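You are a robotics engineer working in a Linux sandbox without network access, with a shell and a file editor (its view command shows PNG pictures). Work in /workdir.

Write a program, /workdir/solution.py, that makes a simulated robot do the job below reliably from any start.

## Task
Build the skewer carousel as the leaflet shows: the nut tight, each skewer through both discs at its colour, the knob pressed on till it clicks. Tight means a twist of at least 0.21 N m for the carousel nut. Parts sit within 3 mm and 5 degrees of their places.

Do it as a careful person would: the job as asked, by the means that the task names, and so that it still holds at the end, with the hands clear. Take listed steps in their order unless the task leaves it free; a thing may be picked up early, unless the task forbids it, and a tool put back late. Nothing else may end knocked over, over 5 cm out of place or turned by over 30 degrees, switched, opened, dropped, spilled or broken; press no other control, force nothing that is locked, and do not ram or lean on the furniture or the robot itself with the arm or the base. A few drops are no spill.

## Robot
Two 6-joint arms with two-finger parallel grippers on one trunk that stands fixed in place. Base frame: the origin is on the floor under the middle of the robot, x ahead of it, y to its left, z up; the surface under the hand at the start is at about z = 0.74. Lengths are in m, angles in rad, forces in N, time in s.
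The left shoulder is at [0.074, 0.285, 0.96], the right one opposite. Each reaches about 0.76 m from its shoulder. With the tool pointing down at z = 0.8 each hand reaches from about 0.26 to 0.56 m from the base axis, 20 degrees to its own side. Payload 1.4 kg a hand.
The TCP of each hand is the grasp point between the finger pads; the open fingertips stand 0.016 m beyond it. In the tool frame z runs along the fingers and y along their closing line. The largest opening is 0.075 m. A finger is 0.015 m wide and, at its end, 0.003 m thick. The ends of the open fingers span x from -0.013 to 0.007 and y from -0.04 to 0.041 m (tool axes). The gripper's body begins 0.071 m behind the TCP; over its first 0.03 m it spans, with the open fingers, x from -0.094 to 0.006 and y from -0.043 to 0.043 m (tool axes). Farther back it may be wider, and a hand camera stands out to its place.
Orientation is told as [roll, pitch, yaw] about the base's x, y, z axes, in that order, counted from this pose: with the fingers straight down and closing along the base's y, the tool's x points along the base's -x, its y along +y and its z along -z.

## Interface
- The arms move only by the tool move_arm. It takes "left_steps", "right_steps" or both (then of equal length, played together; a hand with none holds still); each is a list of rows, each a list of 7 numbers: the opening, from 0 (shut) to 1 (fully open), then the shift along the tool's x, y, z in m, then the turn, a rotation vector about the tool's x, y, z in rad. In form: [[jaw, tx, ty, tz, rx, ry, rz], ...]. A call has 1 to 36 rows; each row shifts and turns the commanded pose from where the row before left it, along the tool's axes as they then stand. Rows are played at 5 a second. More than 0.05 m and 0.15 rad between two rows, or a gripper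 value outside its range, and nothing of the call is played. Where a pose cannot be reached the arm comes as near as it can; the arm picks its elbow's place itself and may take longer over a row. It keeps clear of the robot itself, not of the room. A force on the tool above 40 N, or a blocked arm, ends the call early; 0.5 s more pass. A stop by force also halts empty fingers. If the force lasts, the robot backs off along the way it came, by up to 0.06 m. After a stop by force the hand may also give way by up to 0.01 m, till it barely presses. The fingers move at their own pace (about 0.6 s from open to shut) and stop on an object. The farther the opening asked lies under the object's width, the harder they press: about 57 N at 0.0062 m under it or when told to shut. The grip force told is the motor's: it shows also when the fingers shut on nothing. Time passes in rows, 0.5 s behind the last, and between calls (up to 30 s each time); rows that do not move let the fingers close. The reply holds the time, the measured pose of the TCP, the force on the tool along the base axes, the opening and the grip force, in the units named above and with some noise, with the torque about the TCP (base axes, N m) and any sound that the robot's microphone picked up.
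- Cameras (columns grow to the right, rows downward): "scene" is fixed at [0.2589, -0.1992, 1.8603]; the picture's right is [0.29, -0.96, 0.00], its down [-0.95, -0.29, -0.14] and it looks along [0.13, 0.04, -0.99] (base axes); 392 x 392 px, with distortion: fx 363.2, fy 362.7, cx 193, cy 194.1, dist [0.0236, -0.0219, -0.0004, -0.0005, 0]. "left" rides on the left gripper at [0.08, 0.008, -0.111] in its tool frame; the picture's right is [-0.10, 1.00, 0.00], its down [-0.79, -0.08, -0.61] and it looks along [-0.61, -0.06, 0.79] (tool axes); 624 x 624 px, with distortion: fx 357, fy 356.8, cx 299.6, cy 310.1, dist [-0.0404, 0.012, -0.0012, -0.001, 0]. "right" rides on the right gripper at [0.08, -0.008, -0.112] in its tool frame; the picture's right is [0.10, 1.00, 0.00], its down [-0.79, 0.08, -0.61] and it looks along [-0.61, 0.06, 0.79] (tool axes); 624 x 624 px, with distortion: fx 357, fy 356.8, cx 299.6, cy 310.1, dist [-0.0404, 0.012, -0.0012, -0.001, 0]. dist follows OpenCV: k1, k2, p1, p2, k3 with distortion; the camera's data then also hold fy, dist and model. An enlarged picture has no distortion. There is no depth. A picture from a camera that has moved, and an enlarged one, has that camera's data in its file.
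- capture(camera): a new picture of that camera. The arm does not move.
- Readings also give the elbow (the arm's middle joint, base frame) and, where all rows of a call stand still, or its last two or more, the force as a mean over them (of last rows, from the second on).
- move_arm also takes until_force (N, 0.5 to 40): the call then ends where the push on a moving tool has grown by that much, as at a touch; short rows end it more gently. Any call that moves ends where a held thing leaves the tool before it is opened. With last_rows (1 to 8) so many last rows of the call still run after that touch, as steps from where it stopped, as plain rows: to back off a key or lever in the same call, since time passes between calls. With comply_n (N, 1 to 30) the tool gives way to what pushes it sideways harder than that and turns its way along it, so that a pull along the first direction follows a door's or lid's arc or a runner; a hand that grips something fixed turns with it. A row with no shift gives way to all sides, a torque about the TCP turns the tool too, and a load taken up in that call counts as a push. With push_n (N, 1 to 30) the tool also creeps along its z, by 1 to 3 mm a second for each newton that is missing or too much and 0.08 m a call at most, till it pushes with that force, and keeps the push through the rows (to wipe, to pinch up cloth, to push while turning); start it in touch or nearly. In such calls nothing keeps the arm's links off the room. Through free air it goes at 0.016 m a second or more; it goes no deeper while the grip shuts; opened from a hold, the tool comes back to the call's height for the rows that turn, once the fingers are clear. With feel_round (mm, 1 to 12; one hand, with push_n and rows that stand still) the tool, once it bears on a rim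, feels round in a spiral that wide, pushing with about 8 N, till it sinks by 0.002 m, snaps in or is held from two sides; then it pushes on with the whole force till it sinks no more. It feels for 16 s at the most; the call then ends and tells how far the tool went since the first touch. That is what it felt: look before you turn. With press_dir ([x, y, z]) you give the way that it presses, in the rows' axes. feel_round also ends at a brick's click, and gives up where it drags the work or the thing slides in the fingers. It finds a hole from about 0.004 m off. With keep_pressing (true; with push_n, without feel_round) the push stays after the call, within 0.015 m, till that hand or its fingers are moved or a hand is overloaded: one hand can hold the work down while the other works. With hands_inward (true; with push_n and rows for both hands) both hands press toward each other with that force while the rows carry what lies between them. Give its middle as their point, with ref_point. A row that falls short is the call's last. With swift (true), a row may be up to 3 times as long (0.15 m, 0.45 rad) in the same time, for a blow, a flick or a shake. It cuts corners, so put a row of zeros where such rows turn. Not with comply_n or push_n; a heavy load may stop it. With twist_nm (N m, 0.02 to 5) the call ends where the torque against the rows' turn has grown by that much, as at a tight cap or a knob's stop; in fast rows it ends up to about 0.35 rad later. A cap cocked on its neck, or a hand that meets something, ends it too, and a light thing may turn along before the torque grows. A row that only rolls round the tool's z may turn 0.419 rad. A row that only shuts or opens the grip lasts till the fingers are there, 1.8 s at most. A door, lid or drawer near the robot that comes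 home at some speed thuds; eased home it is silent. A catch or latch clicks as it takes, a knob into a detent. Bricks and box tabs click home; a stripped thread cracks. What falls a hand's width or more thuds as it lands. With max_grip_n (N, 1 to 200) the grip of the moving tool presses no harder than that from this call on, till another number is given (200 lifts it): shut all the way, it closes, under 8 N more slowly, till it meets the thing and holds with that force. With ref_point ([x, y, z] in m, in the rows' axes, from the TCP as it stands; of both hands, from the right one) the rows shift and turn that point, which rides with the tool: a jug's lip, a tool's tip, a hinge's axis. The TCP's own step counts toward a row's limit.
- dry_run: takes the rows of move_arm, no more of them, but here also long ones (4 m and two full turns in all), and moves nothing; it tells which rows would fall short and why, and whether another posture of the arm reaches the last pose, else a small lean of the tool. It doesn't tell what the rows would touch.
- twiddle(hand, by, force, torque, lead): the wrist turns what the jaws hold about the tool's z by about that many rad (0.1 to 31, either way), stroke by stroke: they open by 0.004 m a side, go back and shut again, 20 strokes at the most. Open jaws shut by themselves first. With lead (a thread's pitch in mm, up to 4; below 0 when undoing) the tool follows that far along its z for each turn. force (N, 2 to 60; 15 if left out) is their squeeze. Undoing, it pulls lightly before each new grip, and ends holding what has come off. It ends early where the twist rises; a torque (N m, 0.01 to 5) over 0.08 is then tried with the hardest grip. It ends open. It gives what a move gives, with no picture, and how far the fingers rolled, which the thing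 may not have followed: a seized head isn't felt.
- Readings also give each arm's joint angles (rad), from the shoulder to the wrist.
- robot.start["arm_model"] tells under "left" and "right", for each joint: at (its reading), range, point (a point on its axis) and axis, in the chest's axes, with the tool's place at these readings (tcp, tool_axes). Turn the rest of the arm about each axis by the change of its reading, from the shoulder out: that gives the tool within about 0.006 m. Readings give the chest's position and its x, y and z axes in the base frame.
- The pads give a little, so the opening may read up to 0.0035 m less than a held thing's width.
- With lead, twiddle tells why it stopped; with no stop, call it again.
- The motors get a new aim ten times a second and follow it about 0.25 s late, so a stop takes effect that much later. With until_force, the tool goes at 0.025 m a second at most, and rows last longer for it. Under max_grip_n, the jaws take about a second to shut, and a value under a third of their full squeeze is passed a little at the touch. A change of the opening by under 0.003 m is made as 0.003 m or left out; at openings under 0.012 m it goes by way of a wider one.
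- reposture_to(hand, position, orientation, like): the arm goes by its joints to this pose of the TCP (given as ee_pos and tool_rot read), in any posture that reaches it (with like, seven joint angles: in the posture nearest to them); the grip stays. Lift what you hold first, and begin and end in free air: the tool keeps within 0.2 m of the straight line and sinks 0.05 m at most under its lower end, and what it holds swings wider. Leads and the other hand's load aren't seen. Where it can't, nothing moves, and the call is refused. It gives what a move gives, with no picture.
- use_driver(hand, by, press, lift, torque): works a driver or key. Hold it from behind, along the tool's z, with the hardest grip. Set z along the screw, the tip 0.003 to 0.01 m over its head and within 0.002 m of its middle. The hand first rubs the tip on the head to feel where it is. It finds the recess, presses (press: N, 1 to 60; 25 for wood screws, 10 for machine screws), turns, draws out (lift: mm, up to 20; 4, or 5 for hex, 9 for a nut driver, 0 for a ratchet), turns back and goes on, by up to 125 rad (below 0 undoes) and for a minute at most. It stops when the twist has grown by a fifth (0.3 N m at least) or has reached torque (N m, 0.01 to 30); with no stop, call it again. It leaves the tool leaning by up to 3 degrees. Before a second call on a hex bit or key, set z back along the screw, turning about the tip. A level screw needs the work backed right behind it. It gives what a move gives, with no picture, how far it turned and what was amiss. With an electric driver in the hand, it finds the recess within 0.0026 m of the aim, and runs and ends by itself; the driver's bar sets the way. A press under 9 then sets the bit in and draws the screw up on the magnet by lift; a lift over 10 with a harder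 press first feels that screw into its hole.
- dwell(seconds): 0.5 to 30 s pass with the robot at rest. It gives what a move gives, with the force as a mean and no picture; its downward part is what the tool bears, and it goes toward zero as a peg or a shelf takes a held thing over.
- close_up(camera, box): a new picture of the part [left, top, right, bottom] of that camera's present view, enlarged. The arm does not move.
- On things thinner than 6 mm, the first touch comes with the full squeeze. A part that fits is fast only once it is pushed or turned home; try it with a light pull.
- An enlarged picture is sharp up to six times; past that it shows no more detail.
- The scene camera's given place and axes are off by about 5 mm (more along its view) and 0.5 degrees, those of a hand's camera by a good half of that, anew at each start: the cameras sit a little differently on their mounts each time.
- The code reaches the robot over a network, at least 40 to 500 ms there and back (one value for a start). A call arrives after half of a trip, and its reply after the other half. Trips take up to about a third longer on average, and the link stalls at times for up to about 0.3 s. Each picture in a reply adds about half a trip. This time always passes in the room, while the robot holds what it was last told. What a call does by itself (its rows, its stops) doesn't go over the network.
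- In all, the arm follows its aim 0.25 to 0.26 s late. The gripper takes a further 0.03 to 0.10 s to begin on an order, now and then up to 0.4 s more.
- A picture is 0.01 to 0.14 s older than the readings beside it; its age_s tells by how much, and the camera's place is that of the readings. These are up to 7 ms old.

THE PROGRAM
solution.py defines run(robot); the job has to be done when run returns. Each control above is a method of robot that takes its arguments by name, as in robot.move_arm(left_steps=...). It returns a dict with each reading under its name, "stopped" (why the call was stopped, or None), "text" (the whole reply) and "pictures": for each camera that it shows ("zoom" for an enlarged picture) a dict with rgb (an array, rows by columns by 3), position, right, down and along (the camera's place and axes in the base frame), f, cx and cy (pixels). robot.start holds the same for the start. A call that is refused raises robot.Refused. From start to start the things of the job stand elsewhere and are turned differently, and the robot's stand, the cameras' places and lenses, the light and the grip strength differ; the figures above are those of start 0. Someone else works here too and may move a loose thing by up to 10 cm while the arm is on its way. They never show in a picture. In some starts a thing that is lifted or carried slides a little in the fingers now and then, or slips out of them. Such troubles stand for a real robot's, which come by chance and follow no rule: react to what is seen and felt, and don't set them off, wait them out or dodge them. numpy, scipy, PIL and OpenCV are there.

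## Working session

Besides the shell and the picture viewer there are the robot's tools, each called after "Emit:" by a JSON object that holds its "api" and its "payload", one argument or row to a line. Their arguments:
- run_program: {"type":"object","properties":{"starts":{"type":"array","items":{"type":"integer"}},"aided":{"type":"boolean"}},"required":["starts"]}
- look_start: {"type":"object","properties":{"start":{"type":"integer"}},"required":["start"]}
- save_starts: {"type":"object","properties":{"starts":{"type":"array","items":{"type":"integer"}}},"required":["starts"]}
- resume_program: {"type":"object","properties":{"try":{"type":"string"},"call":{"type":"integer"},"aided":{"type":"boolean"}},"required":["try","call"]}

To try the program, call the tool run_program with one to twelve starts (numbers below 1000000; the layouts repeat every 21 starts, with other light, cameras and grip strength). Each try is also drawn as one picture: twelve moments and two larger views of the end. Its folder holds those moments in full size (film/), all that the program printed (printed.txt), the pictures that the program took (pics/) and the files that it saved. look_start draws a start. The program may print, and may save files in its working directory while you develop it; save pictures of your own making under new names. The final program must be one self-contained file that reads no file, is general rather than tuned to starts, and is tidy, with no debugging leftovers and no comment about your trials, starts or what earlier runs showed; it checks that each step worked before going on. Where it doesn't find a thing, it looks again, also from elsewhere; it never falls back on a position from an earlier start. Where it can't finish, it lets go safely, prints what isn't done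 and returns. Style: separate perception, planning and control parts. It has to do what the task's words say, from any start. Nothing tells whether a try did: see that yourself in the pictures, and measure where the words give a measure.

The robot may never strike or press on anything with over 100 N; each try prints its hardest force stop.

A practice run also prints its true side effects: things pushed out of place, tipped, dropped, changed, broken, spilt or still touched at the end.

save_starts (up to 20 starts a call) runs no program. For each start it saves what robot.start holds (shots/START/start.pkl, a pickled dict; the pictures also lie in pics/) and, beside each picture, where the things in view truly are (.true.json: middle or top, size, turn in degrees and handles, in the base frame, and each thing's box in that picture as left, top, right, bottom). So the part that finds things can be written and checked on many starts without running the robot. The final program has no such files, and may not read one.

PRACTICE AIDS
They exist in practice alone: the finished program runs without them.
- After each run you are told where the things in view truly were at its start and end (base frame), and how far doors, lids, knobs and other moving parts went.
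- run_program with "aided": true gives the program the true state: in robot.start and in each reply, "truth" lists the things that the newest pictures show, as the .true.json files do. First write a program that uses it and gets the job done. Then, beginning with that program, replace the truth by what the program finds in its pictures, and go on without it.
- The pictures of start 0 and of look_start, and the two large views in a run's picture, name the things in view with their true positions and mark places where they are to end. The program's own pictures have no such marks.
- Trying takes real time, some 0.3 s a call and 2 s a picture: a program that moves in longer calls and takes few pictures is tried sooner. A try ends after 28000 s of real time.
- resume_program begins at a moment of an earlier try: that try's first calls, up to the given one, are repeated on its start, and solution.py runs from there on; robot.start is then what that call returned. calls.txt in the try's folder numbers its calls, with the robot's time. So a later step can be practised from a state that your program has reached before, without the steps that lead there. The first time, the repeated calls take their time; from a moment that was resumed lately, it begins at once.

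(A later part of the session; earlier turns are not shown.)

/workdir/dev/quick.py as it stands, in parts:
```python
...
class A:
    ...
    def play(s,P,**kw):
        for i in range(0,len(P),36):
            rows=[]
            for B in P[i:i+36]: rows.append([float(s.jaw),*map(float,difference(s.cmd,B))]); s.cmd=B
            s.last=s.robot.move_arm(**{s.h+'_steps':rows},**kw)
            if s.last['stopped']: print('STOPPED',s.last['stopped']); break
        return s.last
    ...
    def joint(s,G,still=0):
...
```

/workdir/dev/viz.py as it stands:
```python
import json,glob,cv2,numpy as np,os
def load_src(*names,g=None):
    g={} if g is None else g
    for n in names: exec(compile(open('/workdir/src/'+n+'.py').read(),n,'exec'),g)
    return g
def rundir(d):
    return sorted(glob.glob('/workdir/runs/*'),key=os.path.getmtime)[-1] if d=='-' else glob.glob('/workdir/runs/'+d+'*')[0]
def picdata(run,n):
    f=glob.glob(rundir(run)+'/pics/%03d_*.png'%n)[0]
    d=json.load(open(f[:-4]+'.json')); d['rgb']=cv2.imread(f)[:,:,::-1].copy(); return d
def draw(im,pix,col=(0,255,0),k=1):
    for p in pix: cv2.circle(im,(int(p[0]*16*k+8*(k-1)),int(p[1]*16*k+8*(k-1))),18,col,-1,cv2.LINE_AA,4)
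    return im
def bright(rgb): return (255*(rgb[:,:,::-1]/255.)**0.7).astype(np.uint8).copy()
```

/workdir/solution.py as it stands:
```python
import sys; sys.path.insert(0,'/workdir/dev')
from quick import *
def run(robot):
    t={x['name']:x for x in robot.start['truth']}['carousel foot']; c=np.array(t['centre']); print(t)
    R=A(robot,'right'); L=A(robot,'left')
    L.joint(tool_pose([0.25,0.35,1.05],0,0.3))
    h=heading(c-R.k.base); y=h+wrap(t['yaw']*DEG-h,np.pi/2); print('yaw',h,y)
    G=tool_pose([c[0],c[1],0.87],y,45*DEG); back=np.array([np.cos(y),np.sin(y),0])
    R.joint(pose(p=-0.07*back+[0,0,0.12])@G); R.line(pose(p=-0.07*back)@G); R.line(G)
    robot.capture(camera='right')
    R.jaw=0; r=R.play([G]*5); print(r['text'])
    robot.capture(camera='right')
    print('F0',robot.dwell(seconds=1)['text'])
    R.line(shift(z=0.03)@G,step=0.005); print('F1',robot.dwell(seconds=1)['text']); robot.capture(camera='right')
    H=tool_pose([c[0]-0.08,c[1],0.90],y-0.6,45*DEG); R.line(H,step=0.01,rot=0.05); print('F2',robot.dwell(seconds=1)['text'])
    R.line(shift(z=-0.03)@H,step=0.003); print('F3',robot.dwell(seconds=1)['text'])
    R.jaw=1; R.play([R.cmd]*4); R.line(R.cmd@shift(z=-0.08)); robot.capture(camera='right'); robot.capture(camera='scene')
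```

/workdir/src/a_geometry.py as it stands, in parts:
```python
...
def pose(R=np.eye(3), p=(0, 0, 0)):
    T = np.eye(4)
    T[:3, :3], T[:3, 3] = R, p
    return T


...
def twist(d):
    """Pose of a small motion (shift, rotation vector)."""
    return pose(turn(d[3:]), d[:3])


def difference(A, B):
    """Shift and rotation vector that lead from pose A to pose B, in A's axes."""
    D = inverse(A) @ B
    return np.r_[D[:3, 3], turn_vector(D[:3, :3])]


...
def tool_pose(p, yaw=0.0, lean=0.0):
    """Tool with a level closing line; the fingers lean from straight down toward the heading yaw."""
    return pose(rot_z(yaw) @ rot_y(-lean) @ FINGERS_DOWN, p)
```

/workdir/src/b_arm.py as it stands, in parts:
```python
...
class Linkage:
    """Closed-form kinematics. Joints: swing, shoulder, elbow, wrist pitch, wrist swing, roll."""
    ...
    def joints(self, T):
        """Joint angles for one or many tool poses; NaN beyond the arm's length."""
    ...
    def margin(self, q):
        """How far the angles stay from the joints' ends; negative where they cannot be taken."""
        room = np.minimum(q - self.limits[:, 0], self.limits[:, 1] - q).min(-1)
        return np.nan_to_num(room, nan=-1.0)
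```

View /workdir/pics/m.png

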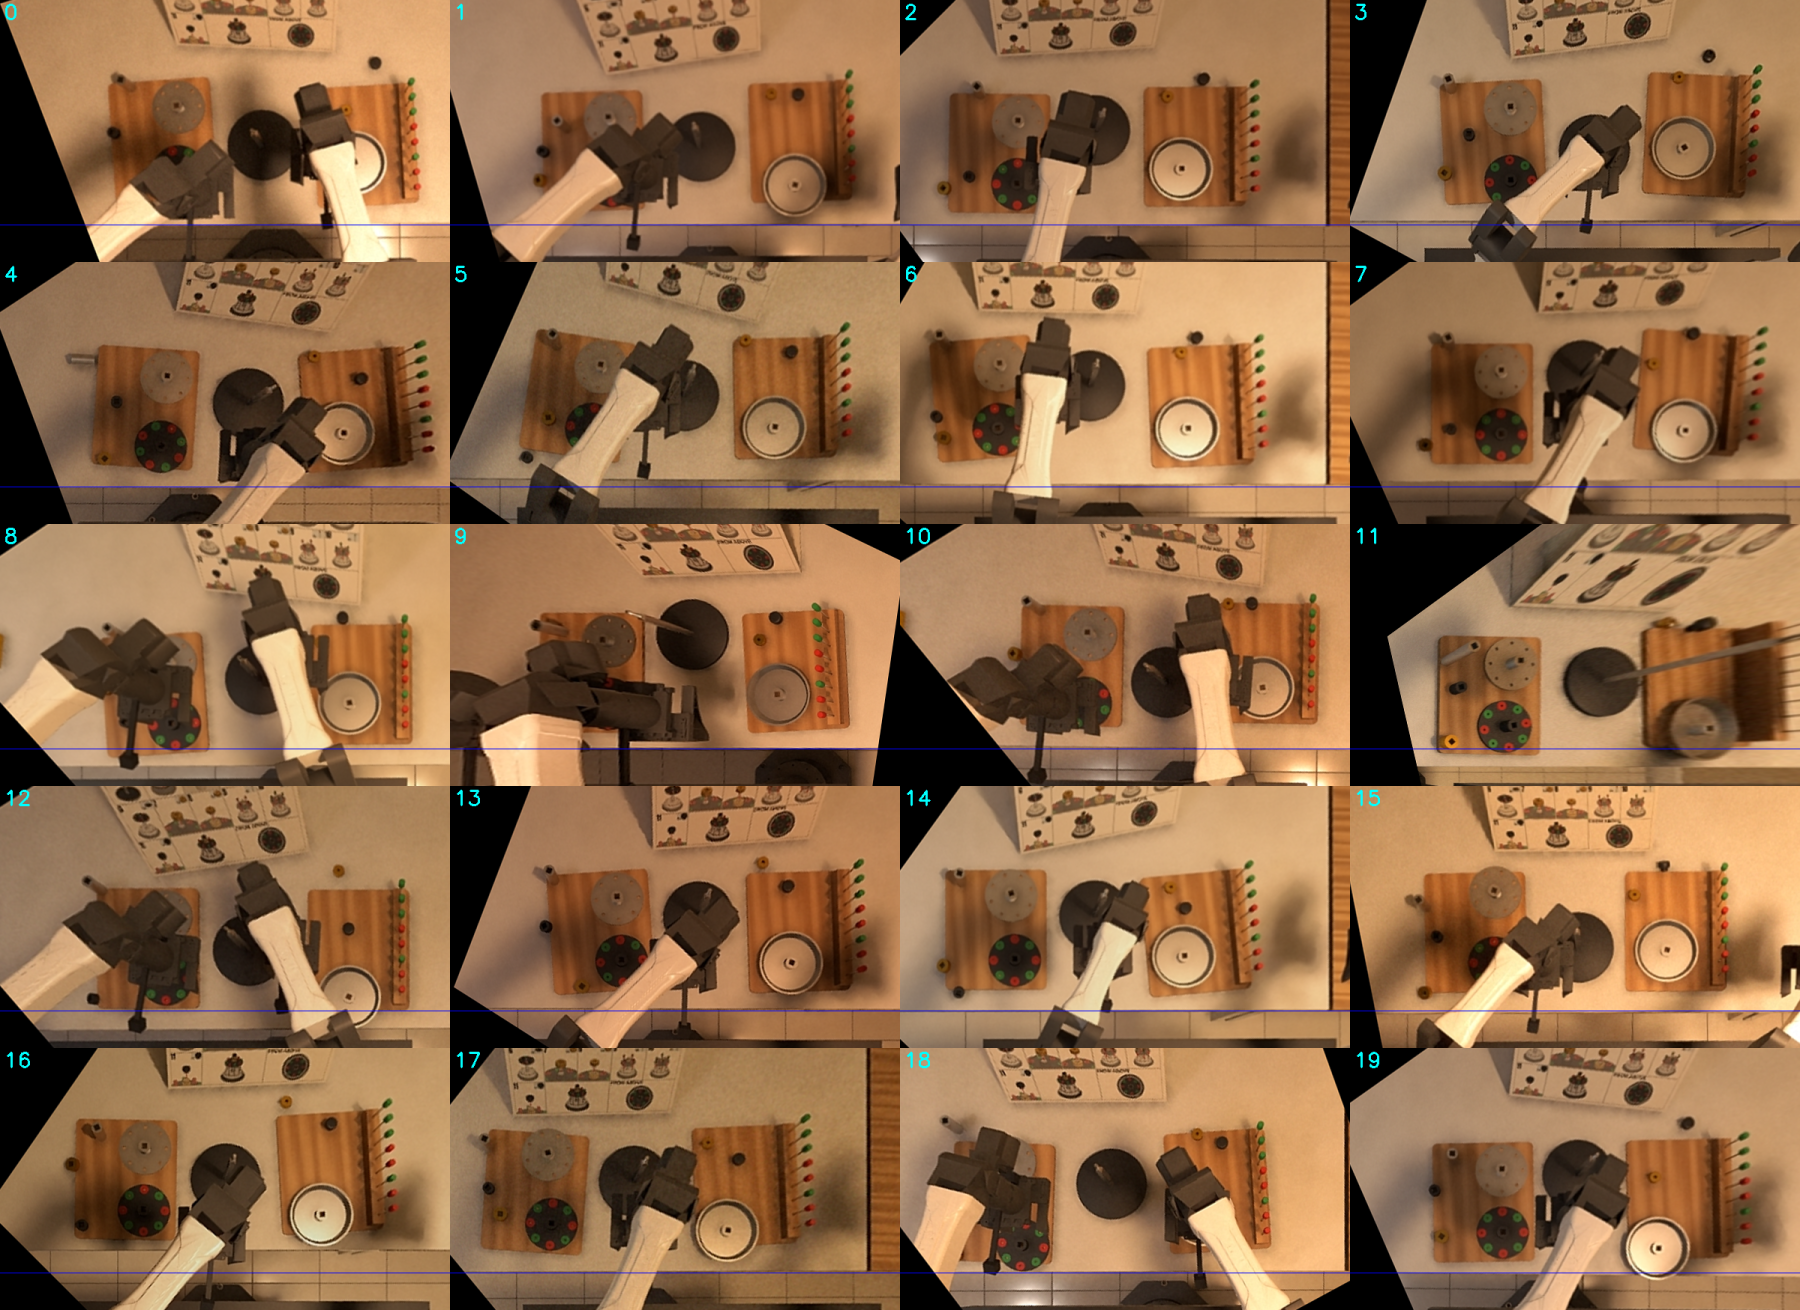

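```bash
cd /workdir/dev; cat > reach.py <<'E'
from quick import *
st=pickle.load(open('/workdir/shots/0/start.pkl','rb')); k=Linkage(st,'right')
print(k.upper,k.fore,k.neck,k.reach*1000,k.limits)
yaws=np.arange(-120,121,5)
for z in (0.765,0.86,0.91,0.95,0.99):
    print('z',z)
    for d in (0.3,0.38,0.42,0.46,0.5,0.54,0.58,0.62,0.66,0.70,0.74):
        row=[]
        for lean in (0,10,20,30,40,50,60,70,80):
            T=np.array([tool_pose(k.base*[1,1,0]+[d,0,z],y*DEG,lean*DEG) for y in yaws]); ok=k.margin(k.joints(T))>0.06
            row.append('%2d:%-9s'%(lean,'-' if not ok.any() else ('%d'%yaws[ok].max() if ok[24] else '%d..%d'%(np.abs(yaws[ok]).min(),yaws[ok].max()))))
        print('  %.2f'%d,' '.join(row))
E
python3 reach.py
```

```text
0.26401886296247845 0.2522758212750481 0.07401404587456473 [ 44.1  -0.  166.2] [[-2.   2. ]
 [-1.5  2.1]
 [ 0.4  3.1]
 [-1.5  1.5]
 [-1.3  1.3]
 [-2.1  2.1]]
z 0.765
  0.30  0:120       10:115       20:110       30:100       40:95        50:85        60:15..75    70:35..70    80:-        
  0.38  0:120       10:115       20:110       30:105       40:95        50:90        60:80        70:25..75    80:45..50   
  0.42  0:120       10:115       20:110       30:105       40:95        50:90        60:85        70:75        80:40..50   
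  0.46  0:115       10:115       20:110       30:105       40:100       50:90        60:85        70:80        80:35..50   
  0.50  0:50..115   10:115       20:110       30:105       40:95        50:90        60:85        70:80        80:20..55   
  0.54  0:110..115  10:-         20:70        30:75        40:80        50:75        60:75        70:75        80:55       
  0.58  0:-         10:-         20:-         30:50        40:60        50:65        60:65        70:70        80:55       
  0.62  0:-         10:-         20:-         30:-         40:40        50:50        60:55        70:60        80:55       
  0.66  0:-         10:-         20:-         30:-         40:-         50:30        60:45        70:50        80:55       
  0.70  0:-         10:-         20:-         30:-         40:-         50:-         60:25        70:35        80:40       
  0.74  0:-         10:-         20:-         30:-         40:-         50:-         60:-         70:-         80:15       
z 0.86
  0.30  0:120       10:115       20:110       30:100       40:95        50:85        60:75        70:25..70    80:35..40   
  0.38  0:120       10:115       20:110       30:105       40:95        50:90        60:80        70:75        80:25..50   
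  0.42  0:120       10:115       20:110       30:105       40:95        50:90        60:85        70:75        80:50       
  0.46  0:115       10:115       20:110       30:100       40:95        50:90        60:85        70:80        80:50       
  0.50  0:80..115   10:115       20:95        30:90        40:85        50:85        60:80        70:75        80:55       
  0.54  0:-         10:-         20:45        30:65        40:70        50:75        60:75        70:75        80:55       
  0.58  0:-         10:-         20:-         30:35        40:55        50:60        60:65        70:65        80:55       
  0.62  0:-         10:-         20:-         30:-         40:30        50:45        60:55        70:60        80:55       
  0.66  0:-         10:-         20:-         30:-         40:-         50:25        60:40        70:50        80:55       
  0.70  0:-         10:-         20:-         30:-         40:-         50:-         60:20        70:35        80:45       
  0.74  0:-         10:-         20:-         30:-         40:-         50:-         60:-         70:5         80:25       
z 0.91
  0.30  0:120       10:115       20:110       30:100       40:95        50:85        60:75        70:70        80:30..40   
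  0.38  0:120       10:115       20:110       30:105       40:95        50:90        60:80        70:75        80:50       
  0.42  0:120       10:115       20:110       30:100       40:95        50:85        60:85        70:75        80:50       
  0.46  0:60..115   10:115       20:95        30:90        40:85        50:85        60:80        70:75        80:50       
  0.50  0:115..115  10:-         20:75        30:80        40:80        50:80        60:75        70:75        80:55       
  0.54  0:-         10:-         20:-         30:55        40:65        50:70        60:70        70:70        80:55       
  0.58  0:-         10:-         20:-         30:5         40:45        50:55        60:60        70:65        80:55       
  0.62  0:-         10:-         20:-         30:-         40:15        50:40        60:50        70:60        80:55       
  0.66  0:-         10:-         20:-         30:-         40:-         50:15        60:40        70:50        80:55       
  0.70  0:-         10:-         20:-         30:-         40:-         50:-         60:15        70:35        80:45       
  0.74  0:-         10:-         20:-         30:-         40:-         50:-         60:-         70:-         80:25       
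z 0.95
  0.30  0:120       10:115       20:110       30:100       40:95        50:85        60:75        70:70        80:20..40   
  0.38  0:120       10:115       20:110       30:95        40:90        50:85        60:80        70:75        80:50       
  0.42  0:55..120   10:115       20:95        30:90        40:85        50:80        60:80        70:75        80:50       
  0.46  0:110..115  10:60        20:80        30:80        40:80        50:80        60:75        70:75        80:50       
  0.50  0:-         10:-         20:50        30:65        40:70        50:75        60:75        70:75        80:55       
  0.54  0:-         10:-         20:-         30:40        40:55        50:65        60:70        70:70        80:55       
  0.58  0:-         10:-         20:-         30:-         40:35        50:50        60:60        70:65        80:55       
  0.62  0:-         10:-         20:-         30:-         40:-         50:35        60:50        70:55        80:55       
  0.66  0:-         10:-         20:-         30:-         40:-         50:-         60:35        70:45        80:55       
  0.70  0:-         10:-         20:-         30:-         40:-         50:-         60:-         70:30        80:40       
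  0.74  0:-         10:-         20:-         30:-         40:-         50:-         60:-         70:-         80:20       
z 0.99
  0.30  0:120       10:115       20:100       30:90        40:85        50:80        60:75        70:70        80:40       
  0.38  0:80..120   10:90        20:85        30:85        40:80        50:80        60:75        70:70        80:50       
  0.42  0:-         10:55        20:75        30:75        40:75        50:75        60:75        70:70        80:50       
  0.46  0:-         10:-         20:55        30:70        40:70        50:75        60:75        70:70        80:50       
  0.50  0:-         10:-         20:-         30:55        40:65        50:70        60:70        70:70        80:55       
  0.54  0:-         10:-         20:-         30:10        40:50        50:60        60:65        70:65        80:55       
  0.58  0:-         10:-         20:-         30:-         40:20        50:45        60:55        70:60        80:55       
  0.62  0:-         10:-         20:-         30:-         40:-         50:25        60:45        70:55        80:55       
  0.66  0:-         10:-         20:-         30:-         40:-         50:-         60:25        70:40        80:50       
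  0.70  0:-         10:-         20:-         30:-         40:-         50:-         60:-         70:25        80:35       
  0.74  0:-         10:-         20:-         30:-         40:-         50:-         60:-         70:-         80:15       
```

```bash
cd /workdir; cat > dev/t_fric.py <<'E'
import sys; sys.path.insert(0,'/workdir/dev')
from quick import *
def run(robot):
    R=A(robot,'right'); L=A(robot,'left')
    L.joint(tool_pose([0.25,0.35,1.05],0,0.3))
    G=tool_pose([0.42,-0.12,1.0],0.5,35*DEG); R.joint(G,still=1)
    rng=np.random.default_rng(0)
    for n in range(5):
        G=pose(p=rng.normal(size=3)*0.004)@G@twist(np.r_[0,0,0,rng.normal(size=3)*0.01]); print('goal')
        for k in range(5):
            d=difference(R.T,G); q0=R.q; c0=R.k.joints(R.cmd); R.play([R.cmd@twist(d)])
            print(' err',difference(R.T,G)*1000,'dcmd',(R.k.joints(R.cmd)-c0)*1000,'dq',(R.q-q0)*1000,'cmd-q',(R.k.joints(R.cmd)-R.q)*1000)
        q0=R.q; R.last=robot.dwell(seconds=2); print(' creep',(R.q-q0)*1000)
E
cp dev/t_fric.py solution.py
```

```text
(no output)
```

Emit:
{"api": "run_program", "payload": {
  "starts": [3],
  "aided": true
}}

```text
start 3: the program ran to its end; ended at 44 s after 32 calls; force stops 0; side effects: none; picture: runs/013_start3/film.png
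truly, at the start (base frame, m): carousel foot middle [0.435, 0.004, 0.835], turned -85.0 degrees; drip pan middle [0.436, -0.227, 0.758], turned 117.0 degrees; short spacer middle [0.473, 0.334, 0.756], turned 177.0 degrees; silver skewer disc middle [0.543, 0.226, 0.758], turned -87.0 degrees; long spacer middle [0.597, 0.381, 0.778], turned 112.0 degrees; black skewer disc middle [0.352, 0.225, 0.758], turned -177.0 degrees; brass collar middle [0.372, 0.398, 0.755], turned -39.0 degrees; red skewer middle [0.344, -0.364, 0.809], turned -93.0 degrees; green skewer middle [0.416, -0.367, 0.809], turned -93.0 degrees; red skewer middle [0.38, -0.365, 0.809], turned -93.0 degrees; green skewer middle [0.524, -0.373, 0.809], turned -93.0 degrees; red skewer middle [0.452, -0.369, 0.809], turned -93.0 degrees; green skewer middle [0.56, -0.375, 0.809], turned -93.0 degrees; red skewer middle [0.488, -0.371, 0.809], turned -93.0 degrees; green skewer middle [0.596, -0.377, 0.809], turned -93.0 degrees; carousel nut middle [0.622, -0.215, 0.755], turned -1.0 degrees
truly, at the end (base frame, m): carousel foot middle [0.435, 0.004, 0.835], turned -85.0 degrees; drip pan middle [0.436, -0.227, 0.758], turned 117.0 degrees; short spacer middle [0.473, 0.334, 0.756], turned 177.0 degrees; silver skewer disc middle [0.543, 0.226, 0.758], turned -87.0 degrees; long spacer middle [0.597, 0.381, 0.778], turned 112.0 degrees; black skewer disc middle [0.352, 0.225, 0.758], turned -177.0 degrees; green skewer middle [0.524, -0.373, 0.809], turned -93.0 degrees; red skewer middle [0.452, -0.369, 0.809], turned -93.0 degrees; green skewer middle [0.56, -0.375, 0.809], turned -93.0 degrees; red skewer middle [0.488, -0.371, 0.809], turned -93.0 degrees; green skewer middle [0.596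, -0.377, 0.809], turned -93.0 degrees; carousel nut middle [0.622, -0.215, 0.755], turned -1.0 degrees; lifting knob middle [0.683, -0.297, 0.752], turned 0.0 degrees; skewer board middle [0.475, -0.265, 0.761], turned -93.0 degrees; wheel board middle [0.458, 0.271, 0.744], turned -87.0 degrees; skewer carousel leaflet middle [0.8, 0.028, 0.873], turned -83.0 degrees
 -11.6   6.4  -0.1  -0.5] cmd-q [-0.5 -0.2  2.2 -1.   3.8  1.1]
 creep [-0.1  0.3 -1.2  0.8  0.1  0.1]
goal
 err [-1.5  0.9 -0.7 -1.5 -8.9  0. ] dcmd [  7.5 -35.8  67.9 -29.9   5.9  -2.1] dq [  5.7 -31.4  65.3 -22.7   5.2  -0.3] cmd-q [ 1.4 -5.   6.1 -9.1  4.4 -0.8]
 err [-0.9  0.1  0.7  1.8 -2.9 -2.3] dcmd [ 1.8 -4.5  2.8 -7.3  0.7 -1.9] dq [ 0.1 -6.2  3.4 -3.1  3.4 -2.6] cmd-q [  3.2  -3.2   5.5 -13.3   1.7  -0.1]
 err [ 0.3 -0.5 -0.2  1.3  4.   2.7] dcmd [ 1.7  1.8 -0.6 -4.2 -2.7  0.8] dq [ 2.9 -0.2  3.1 -9.9 -1.9  2.4] cmd-q [ 2.  -1.3  1.8 -7.5  0.9 -1.6]
 err [ 1.5 -0.7  0.6  1.3  5.   2.7] dcmd [-1.1  1.9 -3.7  5.7 -0.7 -1.6] dq [ 0.6  0.7 -5.5  3.8 -0.3 -0.5] cmd-q [ 0.2 -0.   3.6 -5.6  0.5 -2.7]
 err [-1.1 -0.2 -0.9  0.7  0.   1.8] dcmd [-1.8  1.3  1.8  2.  -0.4 -1. ] dq [-1.3  0.   8.6 -3.6  0.   0.4] cmd-q [-0.2  1.2 -3.2 -0.   0.1 -4.1]
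 creep [-0.3  1.6 -3.7  2.1 -1.  -1.4]
goal
 err [-1.2 -0.8  0.4  7.4 -4.6  5.3] dcmd [ 14.7   6.5  -5.7  -8.  -21.8 -15.8] dq [ 14.2   5.7  -5.4  -2.9 -14.1  -9.9] cmd-q [ 0.6  0.4  0.2 -7.2 -6.5 -8.6]
 err [ 0.1 -0.1 -0.4  2.1  3.5 -1.8] dcmd [ 0.5  0.7 -0.3 -5.2 -7.6 -5.8] dq [ -0.4  -0.8   3.9 -11.3  -4.9  -7. ] cmd-q [ 1.5  2.  -4.  -1.1 -9.2 -7.4]
 err [ 0.2 -0.2 -0.2  2.1  3.5 -1.8] dcmd [ 0.9  1.5 -4.2  6.1 -2.7  1.1] dq [ 0.1 -0.4 -0.4  0.8 -0.1 -0.1] cmd-q [  2.3   3.9  -7.8   4.2 -11.8  -6.1]
 err [ 2.   0.2  0.7 -2.9  0.5 -1.9] dcmd [ 0.8  1.9 -3.8  5.3 -2.6  1.2] dq [  1.4   5.7 -14.7  11.9  -5.9  -1.1] cmd-q [ 1.7  0.1  3.1 -2.4 -8.5 -3.8]
 err [-1.6  0.4 -0.7 -2.9 -7.5 -1.9] dcmd [-0.6 -3.8 10.9 -6.6  3.3  2.3] dq [-0.5 -0.7 10.4 -1.8  0.2  0.5] cmd-q [ 1.7 -3.   3.5 -7.2 -5.4 -2. ]
 creep [ 0.1 -0.3  0.8 -0.4 -0.1 -0.1]
goal
 err [-0.   0.6  1.3 -5.3  2.  -5.2] dcmd [ -8.9   7.1   2.5 -21.3  17.6   6.6] dq [ -8.8   2.3   4.6 -20.7  12.3   1.3] cmd-q [ 1.5  2.1  0.7 -7.4  0.   3.4]
 err [-0.5  0.3 -1.1 -6.4 -2.1 -1.2] dcmd [ 0.   4.8 -2.1 -0.6  5.3  5.2] dq [ 2.2  7.4 -1.2 -2.2 -2.4  2.3] cmd-q [-0.7 -0.4 -0.3 -5.8  7.7  6.3]
 err [-0.1 -0.1 -0.1  5.  -0.1  2. ] dcmd [-2.2 -2.6 -0.9  1.6  7.7  2.9] dq [-4.1 -2.4 -0.4  1.3 13.8  6.5] cmd-q [ 1.2 -0.6 -0.8 -5.4  1.6  2.8]
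 err [-0.4 -1.3 -0.6 -0.2 -0.2  4.4] dcmd [ 1.9 -0.2 -0.5  0.3 -6.2 -3.5] dq [ 6.3  0.1  1.9 -2.2 -9.  -2.7] cmd-q [-3.2 -0.8 -3.1 -2.9  4.4  1.9]
 err [-0.   0.6 -0.3  2.6 -0.1 -1.2] dcmd [-4.5 -0.2 -2.4  2.6  2.9 -0.9] dq [-7.6  0.7 -2.3  1.8  7.3  0.5] cmd-q [-0.1 -1.7 -3.2 -2.1 -0.1  0.6]
 creep [-0.5 -0.9  1.1 -2.1  0.9  1.1]
```

```bash
cd /workdir; cat runs/013*/printed.txt
```

```text
goal
 err [-0.2 -0.3 -0.3 -0.4  3.8 -1.3] dcmd [  2.7  -8.2   2.7  -6.8  -2.7 -11. ] dq [  3.6 -11.2   9.  -14.   -3.4 -13.2] cmd-q [ 3.8 -1.5  0.3 -1.9 -2.2 -6.9]
 err [ 0.8 -0.5  0.2  0.6  3.8 -1.3] dcmd [-1.   3.  -6.3  7.1  0.9  2.2] dq [ 0.2  1.7 -5.9  4.2  0.9 -0.1] cmd-q [ 2.7 -0.3 -0.1  1.  -2.2 -4.6]
 err [ 0.6 -0.4  0.1  0.6  3.8 -1.3] dcmd [-1.1  1.3 -0.4  2.9 -0.   2.3] dq [-0.5 -0.3  1.2 -0.8  0.3  0.4] cmd-q [ 2.1  1.3 -1.7  4.8 -2.5 -2.7]
 err [-0.2 -0.3  0.3 -0.4 -0.2 -1.3] dcmd [-0.6  1.6 -1.6  3.8 -0.3  1.9] dq [ 0.3  0.6 -1.1  4.5 -1.3 -0.1] cmd-q [ 1.2  2.3 -2.1  4.1 -1.6 -0.7]
 err [-0.2 -0.6  0.1 -0.4 -0.2 -1.3] dcmd [-0.9  1.  -0.5 -0.7  0.9  2. ] dq [ 0.9  0.2  0.6 -0.8 -0.5 -0.7] cmd-q [-0.6  3.1 -3.2  4.1 -0.1  2.1]
 creep [-0.1  0.2 -0.2  0.1  1.2  1.7]
goal
 err [-1.9  0.6  0.4 -1.4 -8.4 -4.2] dcmd [ -4.7  20.   -8.9 -17.1  14.9   2.9] dq [-6.3 20.4 -9.7 -8.2 14.1  0.3] cmd-q [ 1.   2.6 -2.1 -4.9 -0.6  3. ]
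 err [ 0.2  0.1 -0.2  0.1 -2.5  0.8] dcmd [ 1.6 -0.3  0.8 -8.9  0.8  2.6] dq [ 1.4  2.8 -3.5 -5.2  0.9  3.6] cmd-q [ 1.1 -0.5  2.2 -8.6 -0.6  2. ]
 err [ 0.2  0.  -0.2  0.1 -2.5  0.8] dcmd [ 0.1 -3.1  4.4 -3.7 -0.1 -1. ] dq [ 0.3  0.2 -0.2  0.  -0.1 -0.2] cmd-q [  1.   -3.7   6.7 -12.3  -0.6   1.2]
 err [-0.6 -0.7 -1.1 -0.7  2.5  2.5] dcmd [-0.1 -3.3  4.5 -3.7  0.1 -0.8] dq [  2.4  -5.1  12.6 -12.6  -2.1  -0.5] cmd-q [-1.5 -1.9 -1.3 -3.5  1.6  0.9]
 err [ 2.3  0.8  1.  -3.1  7.6 -0.7] dcmd [-2.5  1.8 -8.   8.9  2.1 -0.3] dq [ -3.6   0.2 -11.6   6.4  -0.1  -0.5] cmd-q [-0.5 -0.2  2.2 -1.   3.8  1.1]
 creep [-0.1  0.3 -1.2  0.8  0.1  0.1]
goal
 err [-1.5  0.9 -0.7 -1.5 -8.9  0. ] dcmd [  7.5 -35.8  67.9 -29.9   5.9  -2.1] dq [  5.7 -31.4  65.3 -22.7   5.2  -0.3] cmd-q [ 1.4 -5.   6.1 -9.1  4.4 -0.8]
 err [-0.9  0.1  0.7  1.8 -2.9 -2.3] dcmd [ 1.8 -4.5  2.8 -7.3  0.7 -1.9] dq [ 0.1 -6.2  3.4 -3.1  3.4 -2.6] cmd-q [  3.2  -3.2   5.5 -13.3   1.7  -0.1]
 err [ 0.3 -0.5 -0.2  1.3  4.   2.7] dcmd [ 1.7  1.8 -0.6 -4.2 -2.7  0.8] dq [ 2.9 -0.2  3.1 -9.9 -1.9  2.4] cmd-q [ 2.  -1.3  1.8 -7.5  0.9 -1.6]
 err [ 1.5 -0.7  0.6  1.3  5.   2.7] dcmd [-1.1  1.9 -3.7  5.7 -0.7 -1.6] dq [ 0.6  0.7 -5.5  3.8 -0.3 -0.5] cmd-q [ 0.2 -0.   3.6 -5.6  0.5 -2.7]
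 err [-1.1 -0.2 -0.9  0.7  0.   1.8] dcmd [-1.8  1.3  1.8  2.  -0.4 -1. ] dq [-1.3  0.   8.6 -3.6  0.   0.4] cmd-q [-0.2  1.2 -3.2 -0.   0.1 -4.1]
 creep [-0.3  1.6 -3.7  2.1 -1.  -1.4]
goal
 err [-1.2 -0.8  0.4  7.4 -4.6  5.3] dcmd [ 14.7   6.5  -5.7  -8.  -21.8 -15.8] dq [ 14.2   5.7  -5.4  -2.9 -14.1  -9.9] cmd-q [ 0.6  0.4  0.2 -7.2 -6.5 -8.6]
 err [ 0.1 -0.1 -0.4  2.1  3.5 -1.8] dcmd [ 0.5  0.7 -0.3 -5.2 -7.6 -5.8] dq [ -0.4  -0.8   3.9 -11.3  -4.9  -7. ] cmd-q [ 1.5  2.  -4.  -1.1 -9.2 -7.4]
 err [ 0.2 -0.2 -0.2  2.1  3.5 -1.8] dcmd [ 0.9  1.5 -4.2  6.1 -2.7  1.1] dq [ 0.1 -0.4 -0.4  0.8 -0.1 -0.1] cmd-q [  2.3   3.9  -7.8   4.2 -11.8  -6.1]
 err [ 2.   0.2  0.7 -2.9  0.5 -1.9] dcmd [ 0.8  1.9 -3.8  5.3 -2.6  1.2] dq [  1.4   5.7 -14.7  11.9  -5.9  -1.1] cmd-q [ 1.7  0.1  3.1 -2.4 -8.5 -3.8]
 err [-1.6  0.4 -0.7 -2.9 -7.5 -1.9] dcmd [-0.6 -3.8 10.9 -6.6  3.3  2.3] dq [-0.5 -0.7 10.4 -1.8  0.2  0.5] cmd-q [ 1.7 -3.   3.5 -7.2 -5.4 -2. ]
 creep [ 0.1 -0.3  0.8 -0.4 -0.1 -0.1]
goal
 err [-0.   0.6  1.3 -5.3  2.  -5.2] dcmd [ -8.9   7.1   2.5 -21.3  17.6   6.6] dq [ -8.8   2.3   4.6 -20.7  12.3   1.3] cmd-q [ 1.5  2.1  0.7 -7.4  0.   3.4]
 err [-0.5  0.3 -1.1 -6.4 -2.1 -1.2] dcmd [ 0.   4.8 -2.1 -0.6  5.3  5.2] dq [ 2.2  7.4 -1.2 -2.2 -2.4  2.3] cmd-q [-0.7 -0.4 -0.3 -5.8  7.7  6.3]
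 err [-0.1 -0.1 -0.1  5.  -0.1  2. ] dcmd [-2.2 -2.6 -0.9  1.6  7.7  2.9] dq [-4.1 -2.4 -0.4  1.3 13.8  6.5] cmd-q [ 1.2 -0.6 -0.8 -5.4  1.6  2.8]
 err [-0.4 -1.3 -0.6 -0.2 -0.2  4.4] dcmd [ 1.9 -0.2 -0.5  0.3 -6.2 -3.5] dq [ 6.3  0.1  1.9 -2.2 -9.  -2.7] cmd-q [-3.2 -0.8 -3.1 -2.9  4.4  1.9]
 err [-0.   0.6 -0.3  2.6 -0.1 -1.2] dcmd [-4.5 -0.2 -2.4  2.6  2.9 -0.9] dq [-7.6  0.7 -2.3  1.8  7.3  0.5] cmd-q [-0.1 -1.7 -3.2 -2.1 -0.1  0.6]
 creep [-0.5 -0.9  1.1 -2.1  0.9  1.1]
```

```bash
cd /workdir; python3 - <<'E'
import json,glob
for s in range(20):
    zs=set()
    for f in glob.glob(f'shots/{s}/pics/*.true.json'):
        for t in json.load(open(f))['things']:
            if t['name']=='carousel foot': zs.add(t['foot_top_z'][0])
            if 'board' in t['name'] or 'leaflet' in t['name'] or 'knob' in t['name']: print(s,t['name'],t['centre'],t['size'],t['yaw'],t['tilt'])
    print(s,zs,end='; ')
E
cat dev/lib.py | sed -n 1,200p | grep -n "def zoom" -A22; grep -rn "board" runs/*/printed.txt | head -5 | cut -c1-600
```

```text
0 {0.74}; 1 {0.74}; 2 {0.74}; 3 {0.74}; 4 {0.74}; 5 {0.74}; 6 {0.74}; 7 {0.74}; 8 {0.74}; 9 {0.74}; 10 {0.74}; 11 {0.74}; 12 {0.74}; 13 {0.74}; 14 {0.74}; 15 {0.74}; 16 {0.74}; 17 {0.74}; 18 {0.74}; 19 {0.74}; 86:    def zoom(s,X,r):
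87-        C=s.T@s.mount; p=s.robot.start['pictures'][s.h]; x=tf(inv(C),X)
88-        u,v=p['f']*x[0]/x[2]+p['cx'],p['f']*x[1]/x[2]+p['cy']; k=max(52,p['f']*r/x[2])
89-        return s.robot.close_up(camera=s.h,box=[int(max(0,u-k)),int(max(0,v-k)),int(min(624,u+k)),int(min(624,v+k))])
90-def truth(r,name): return [t for t in r['truth'] if t['name']==name]
```

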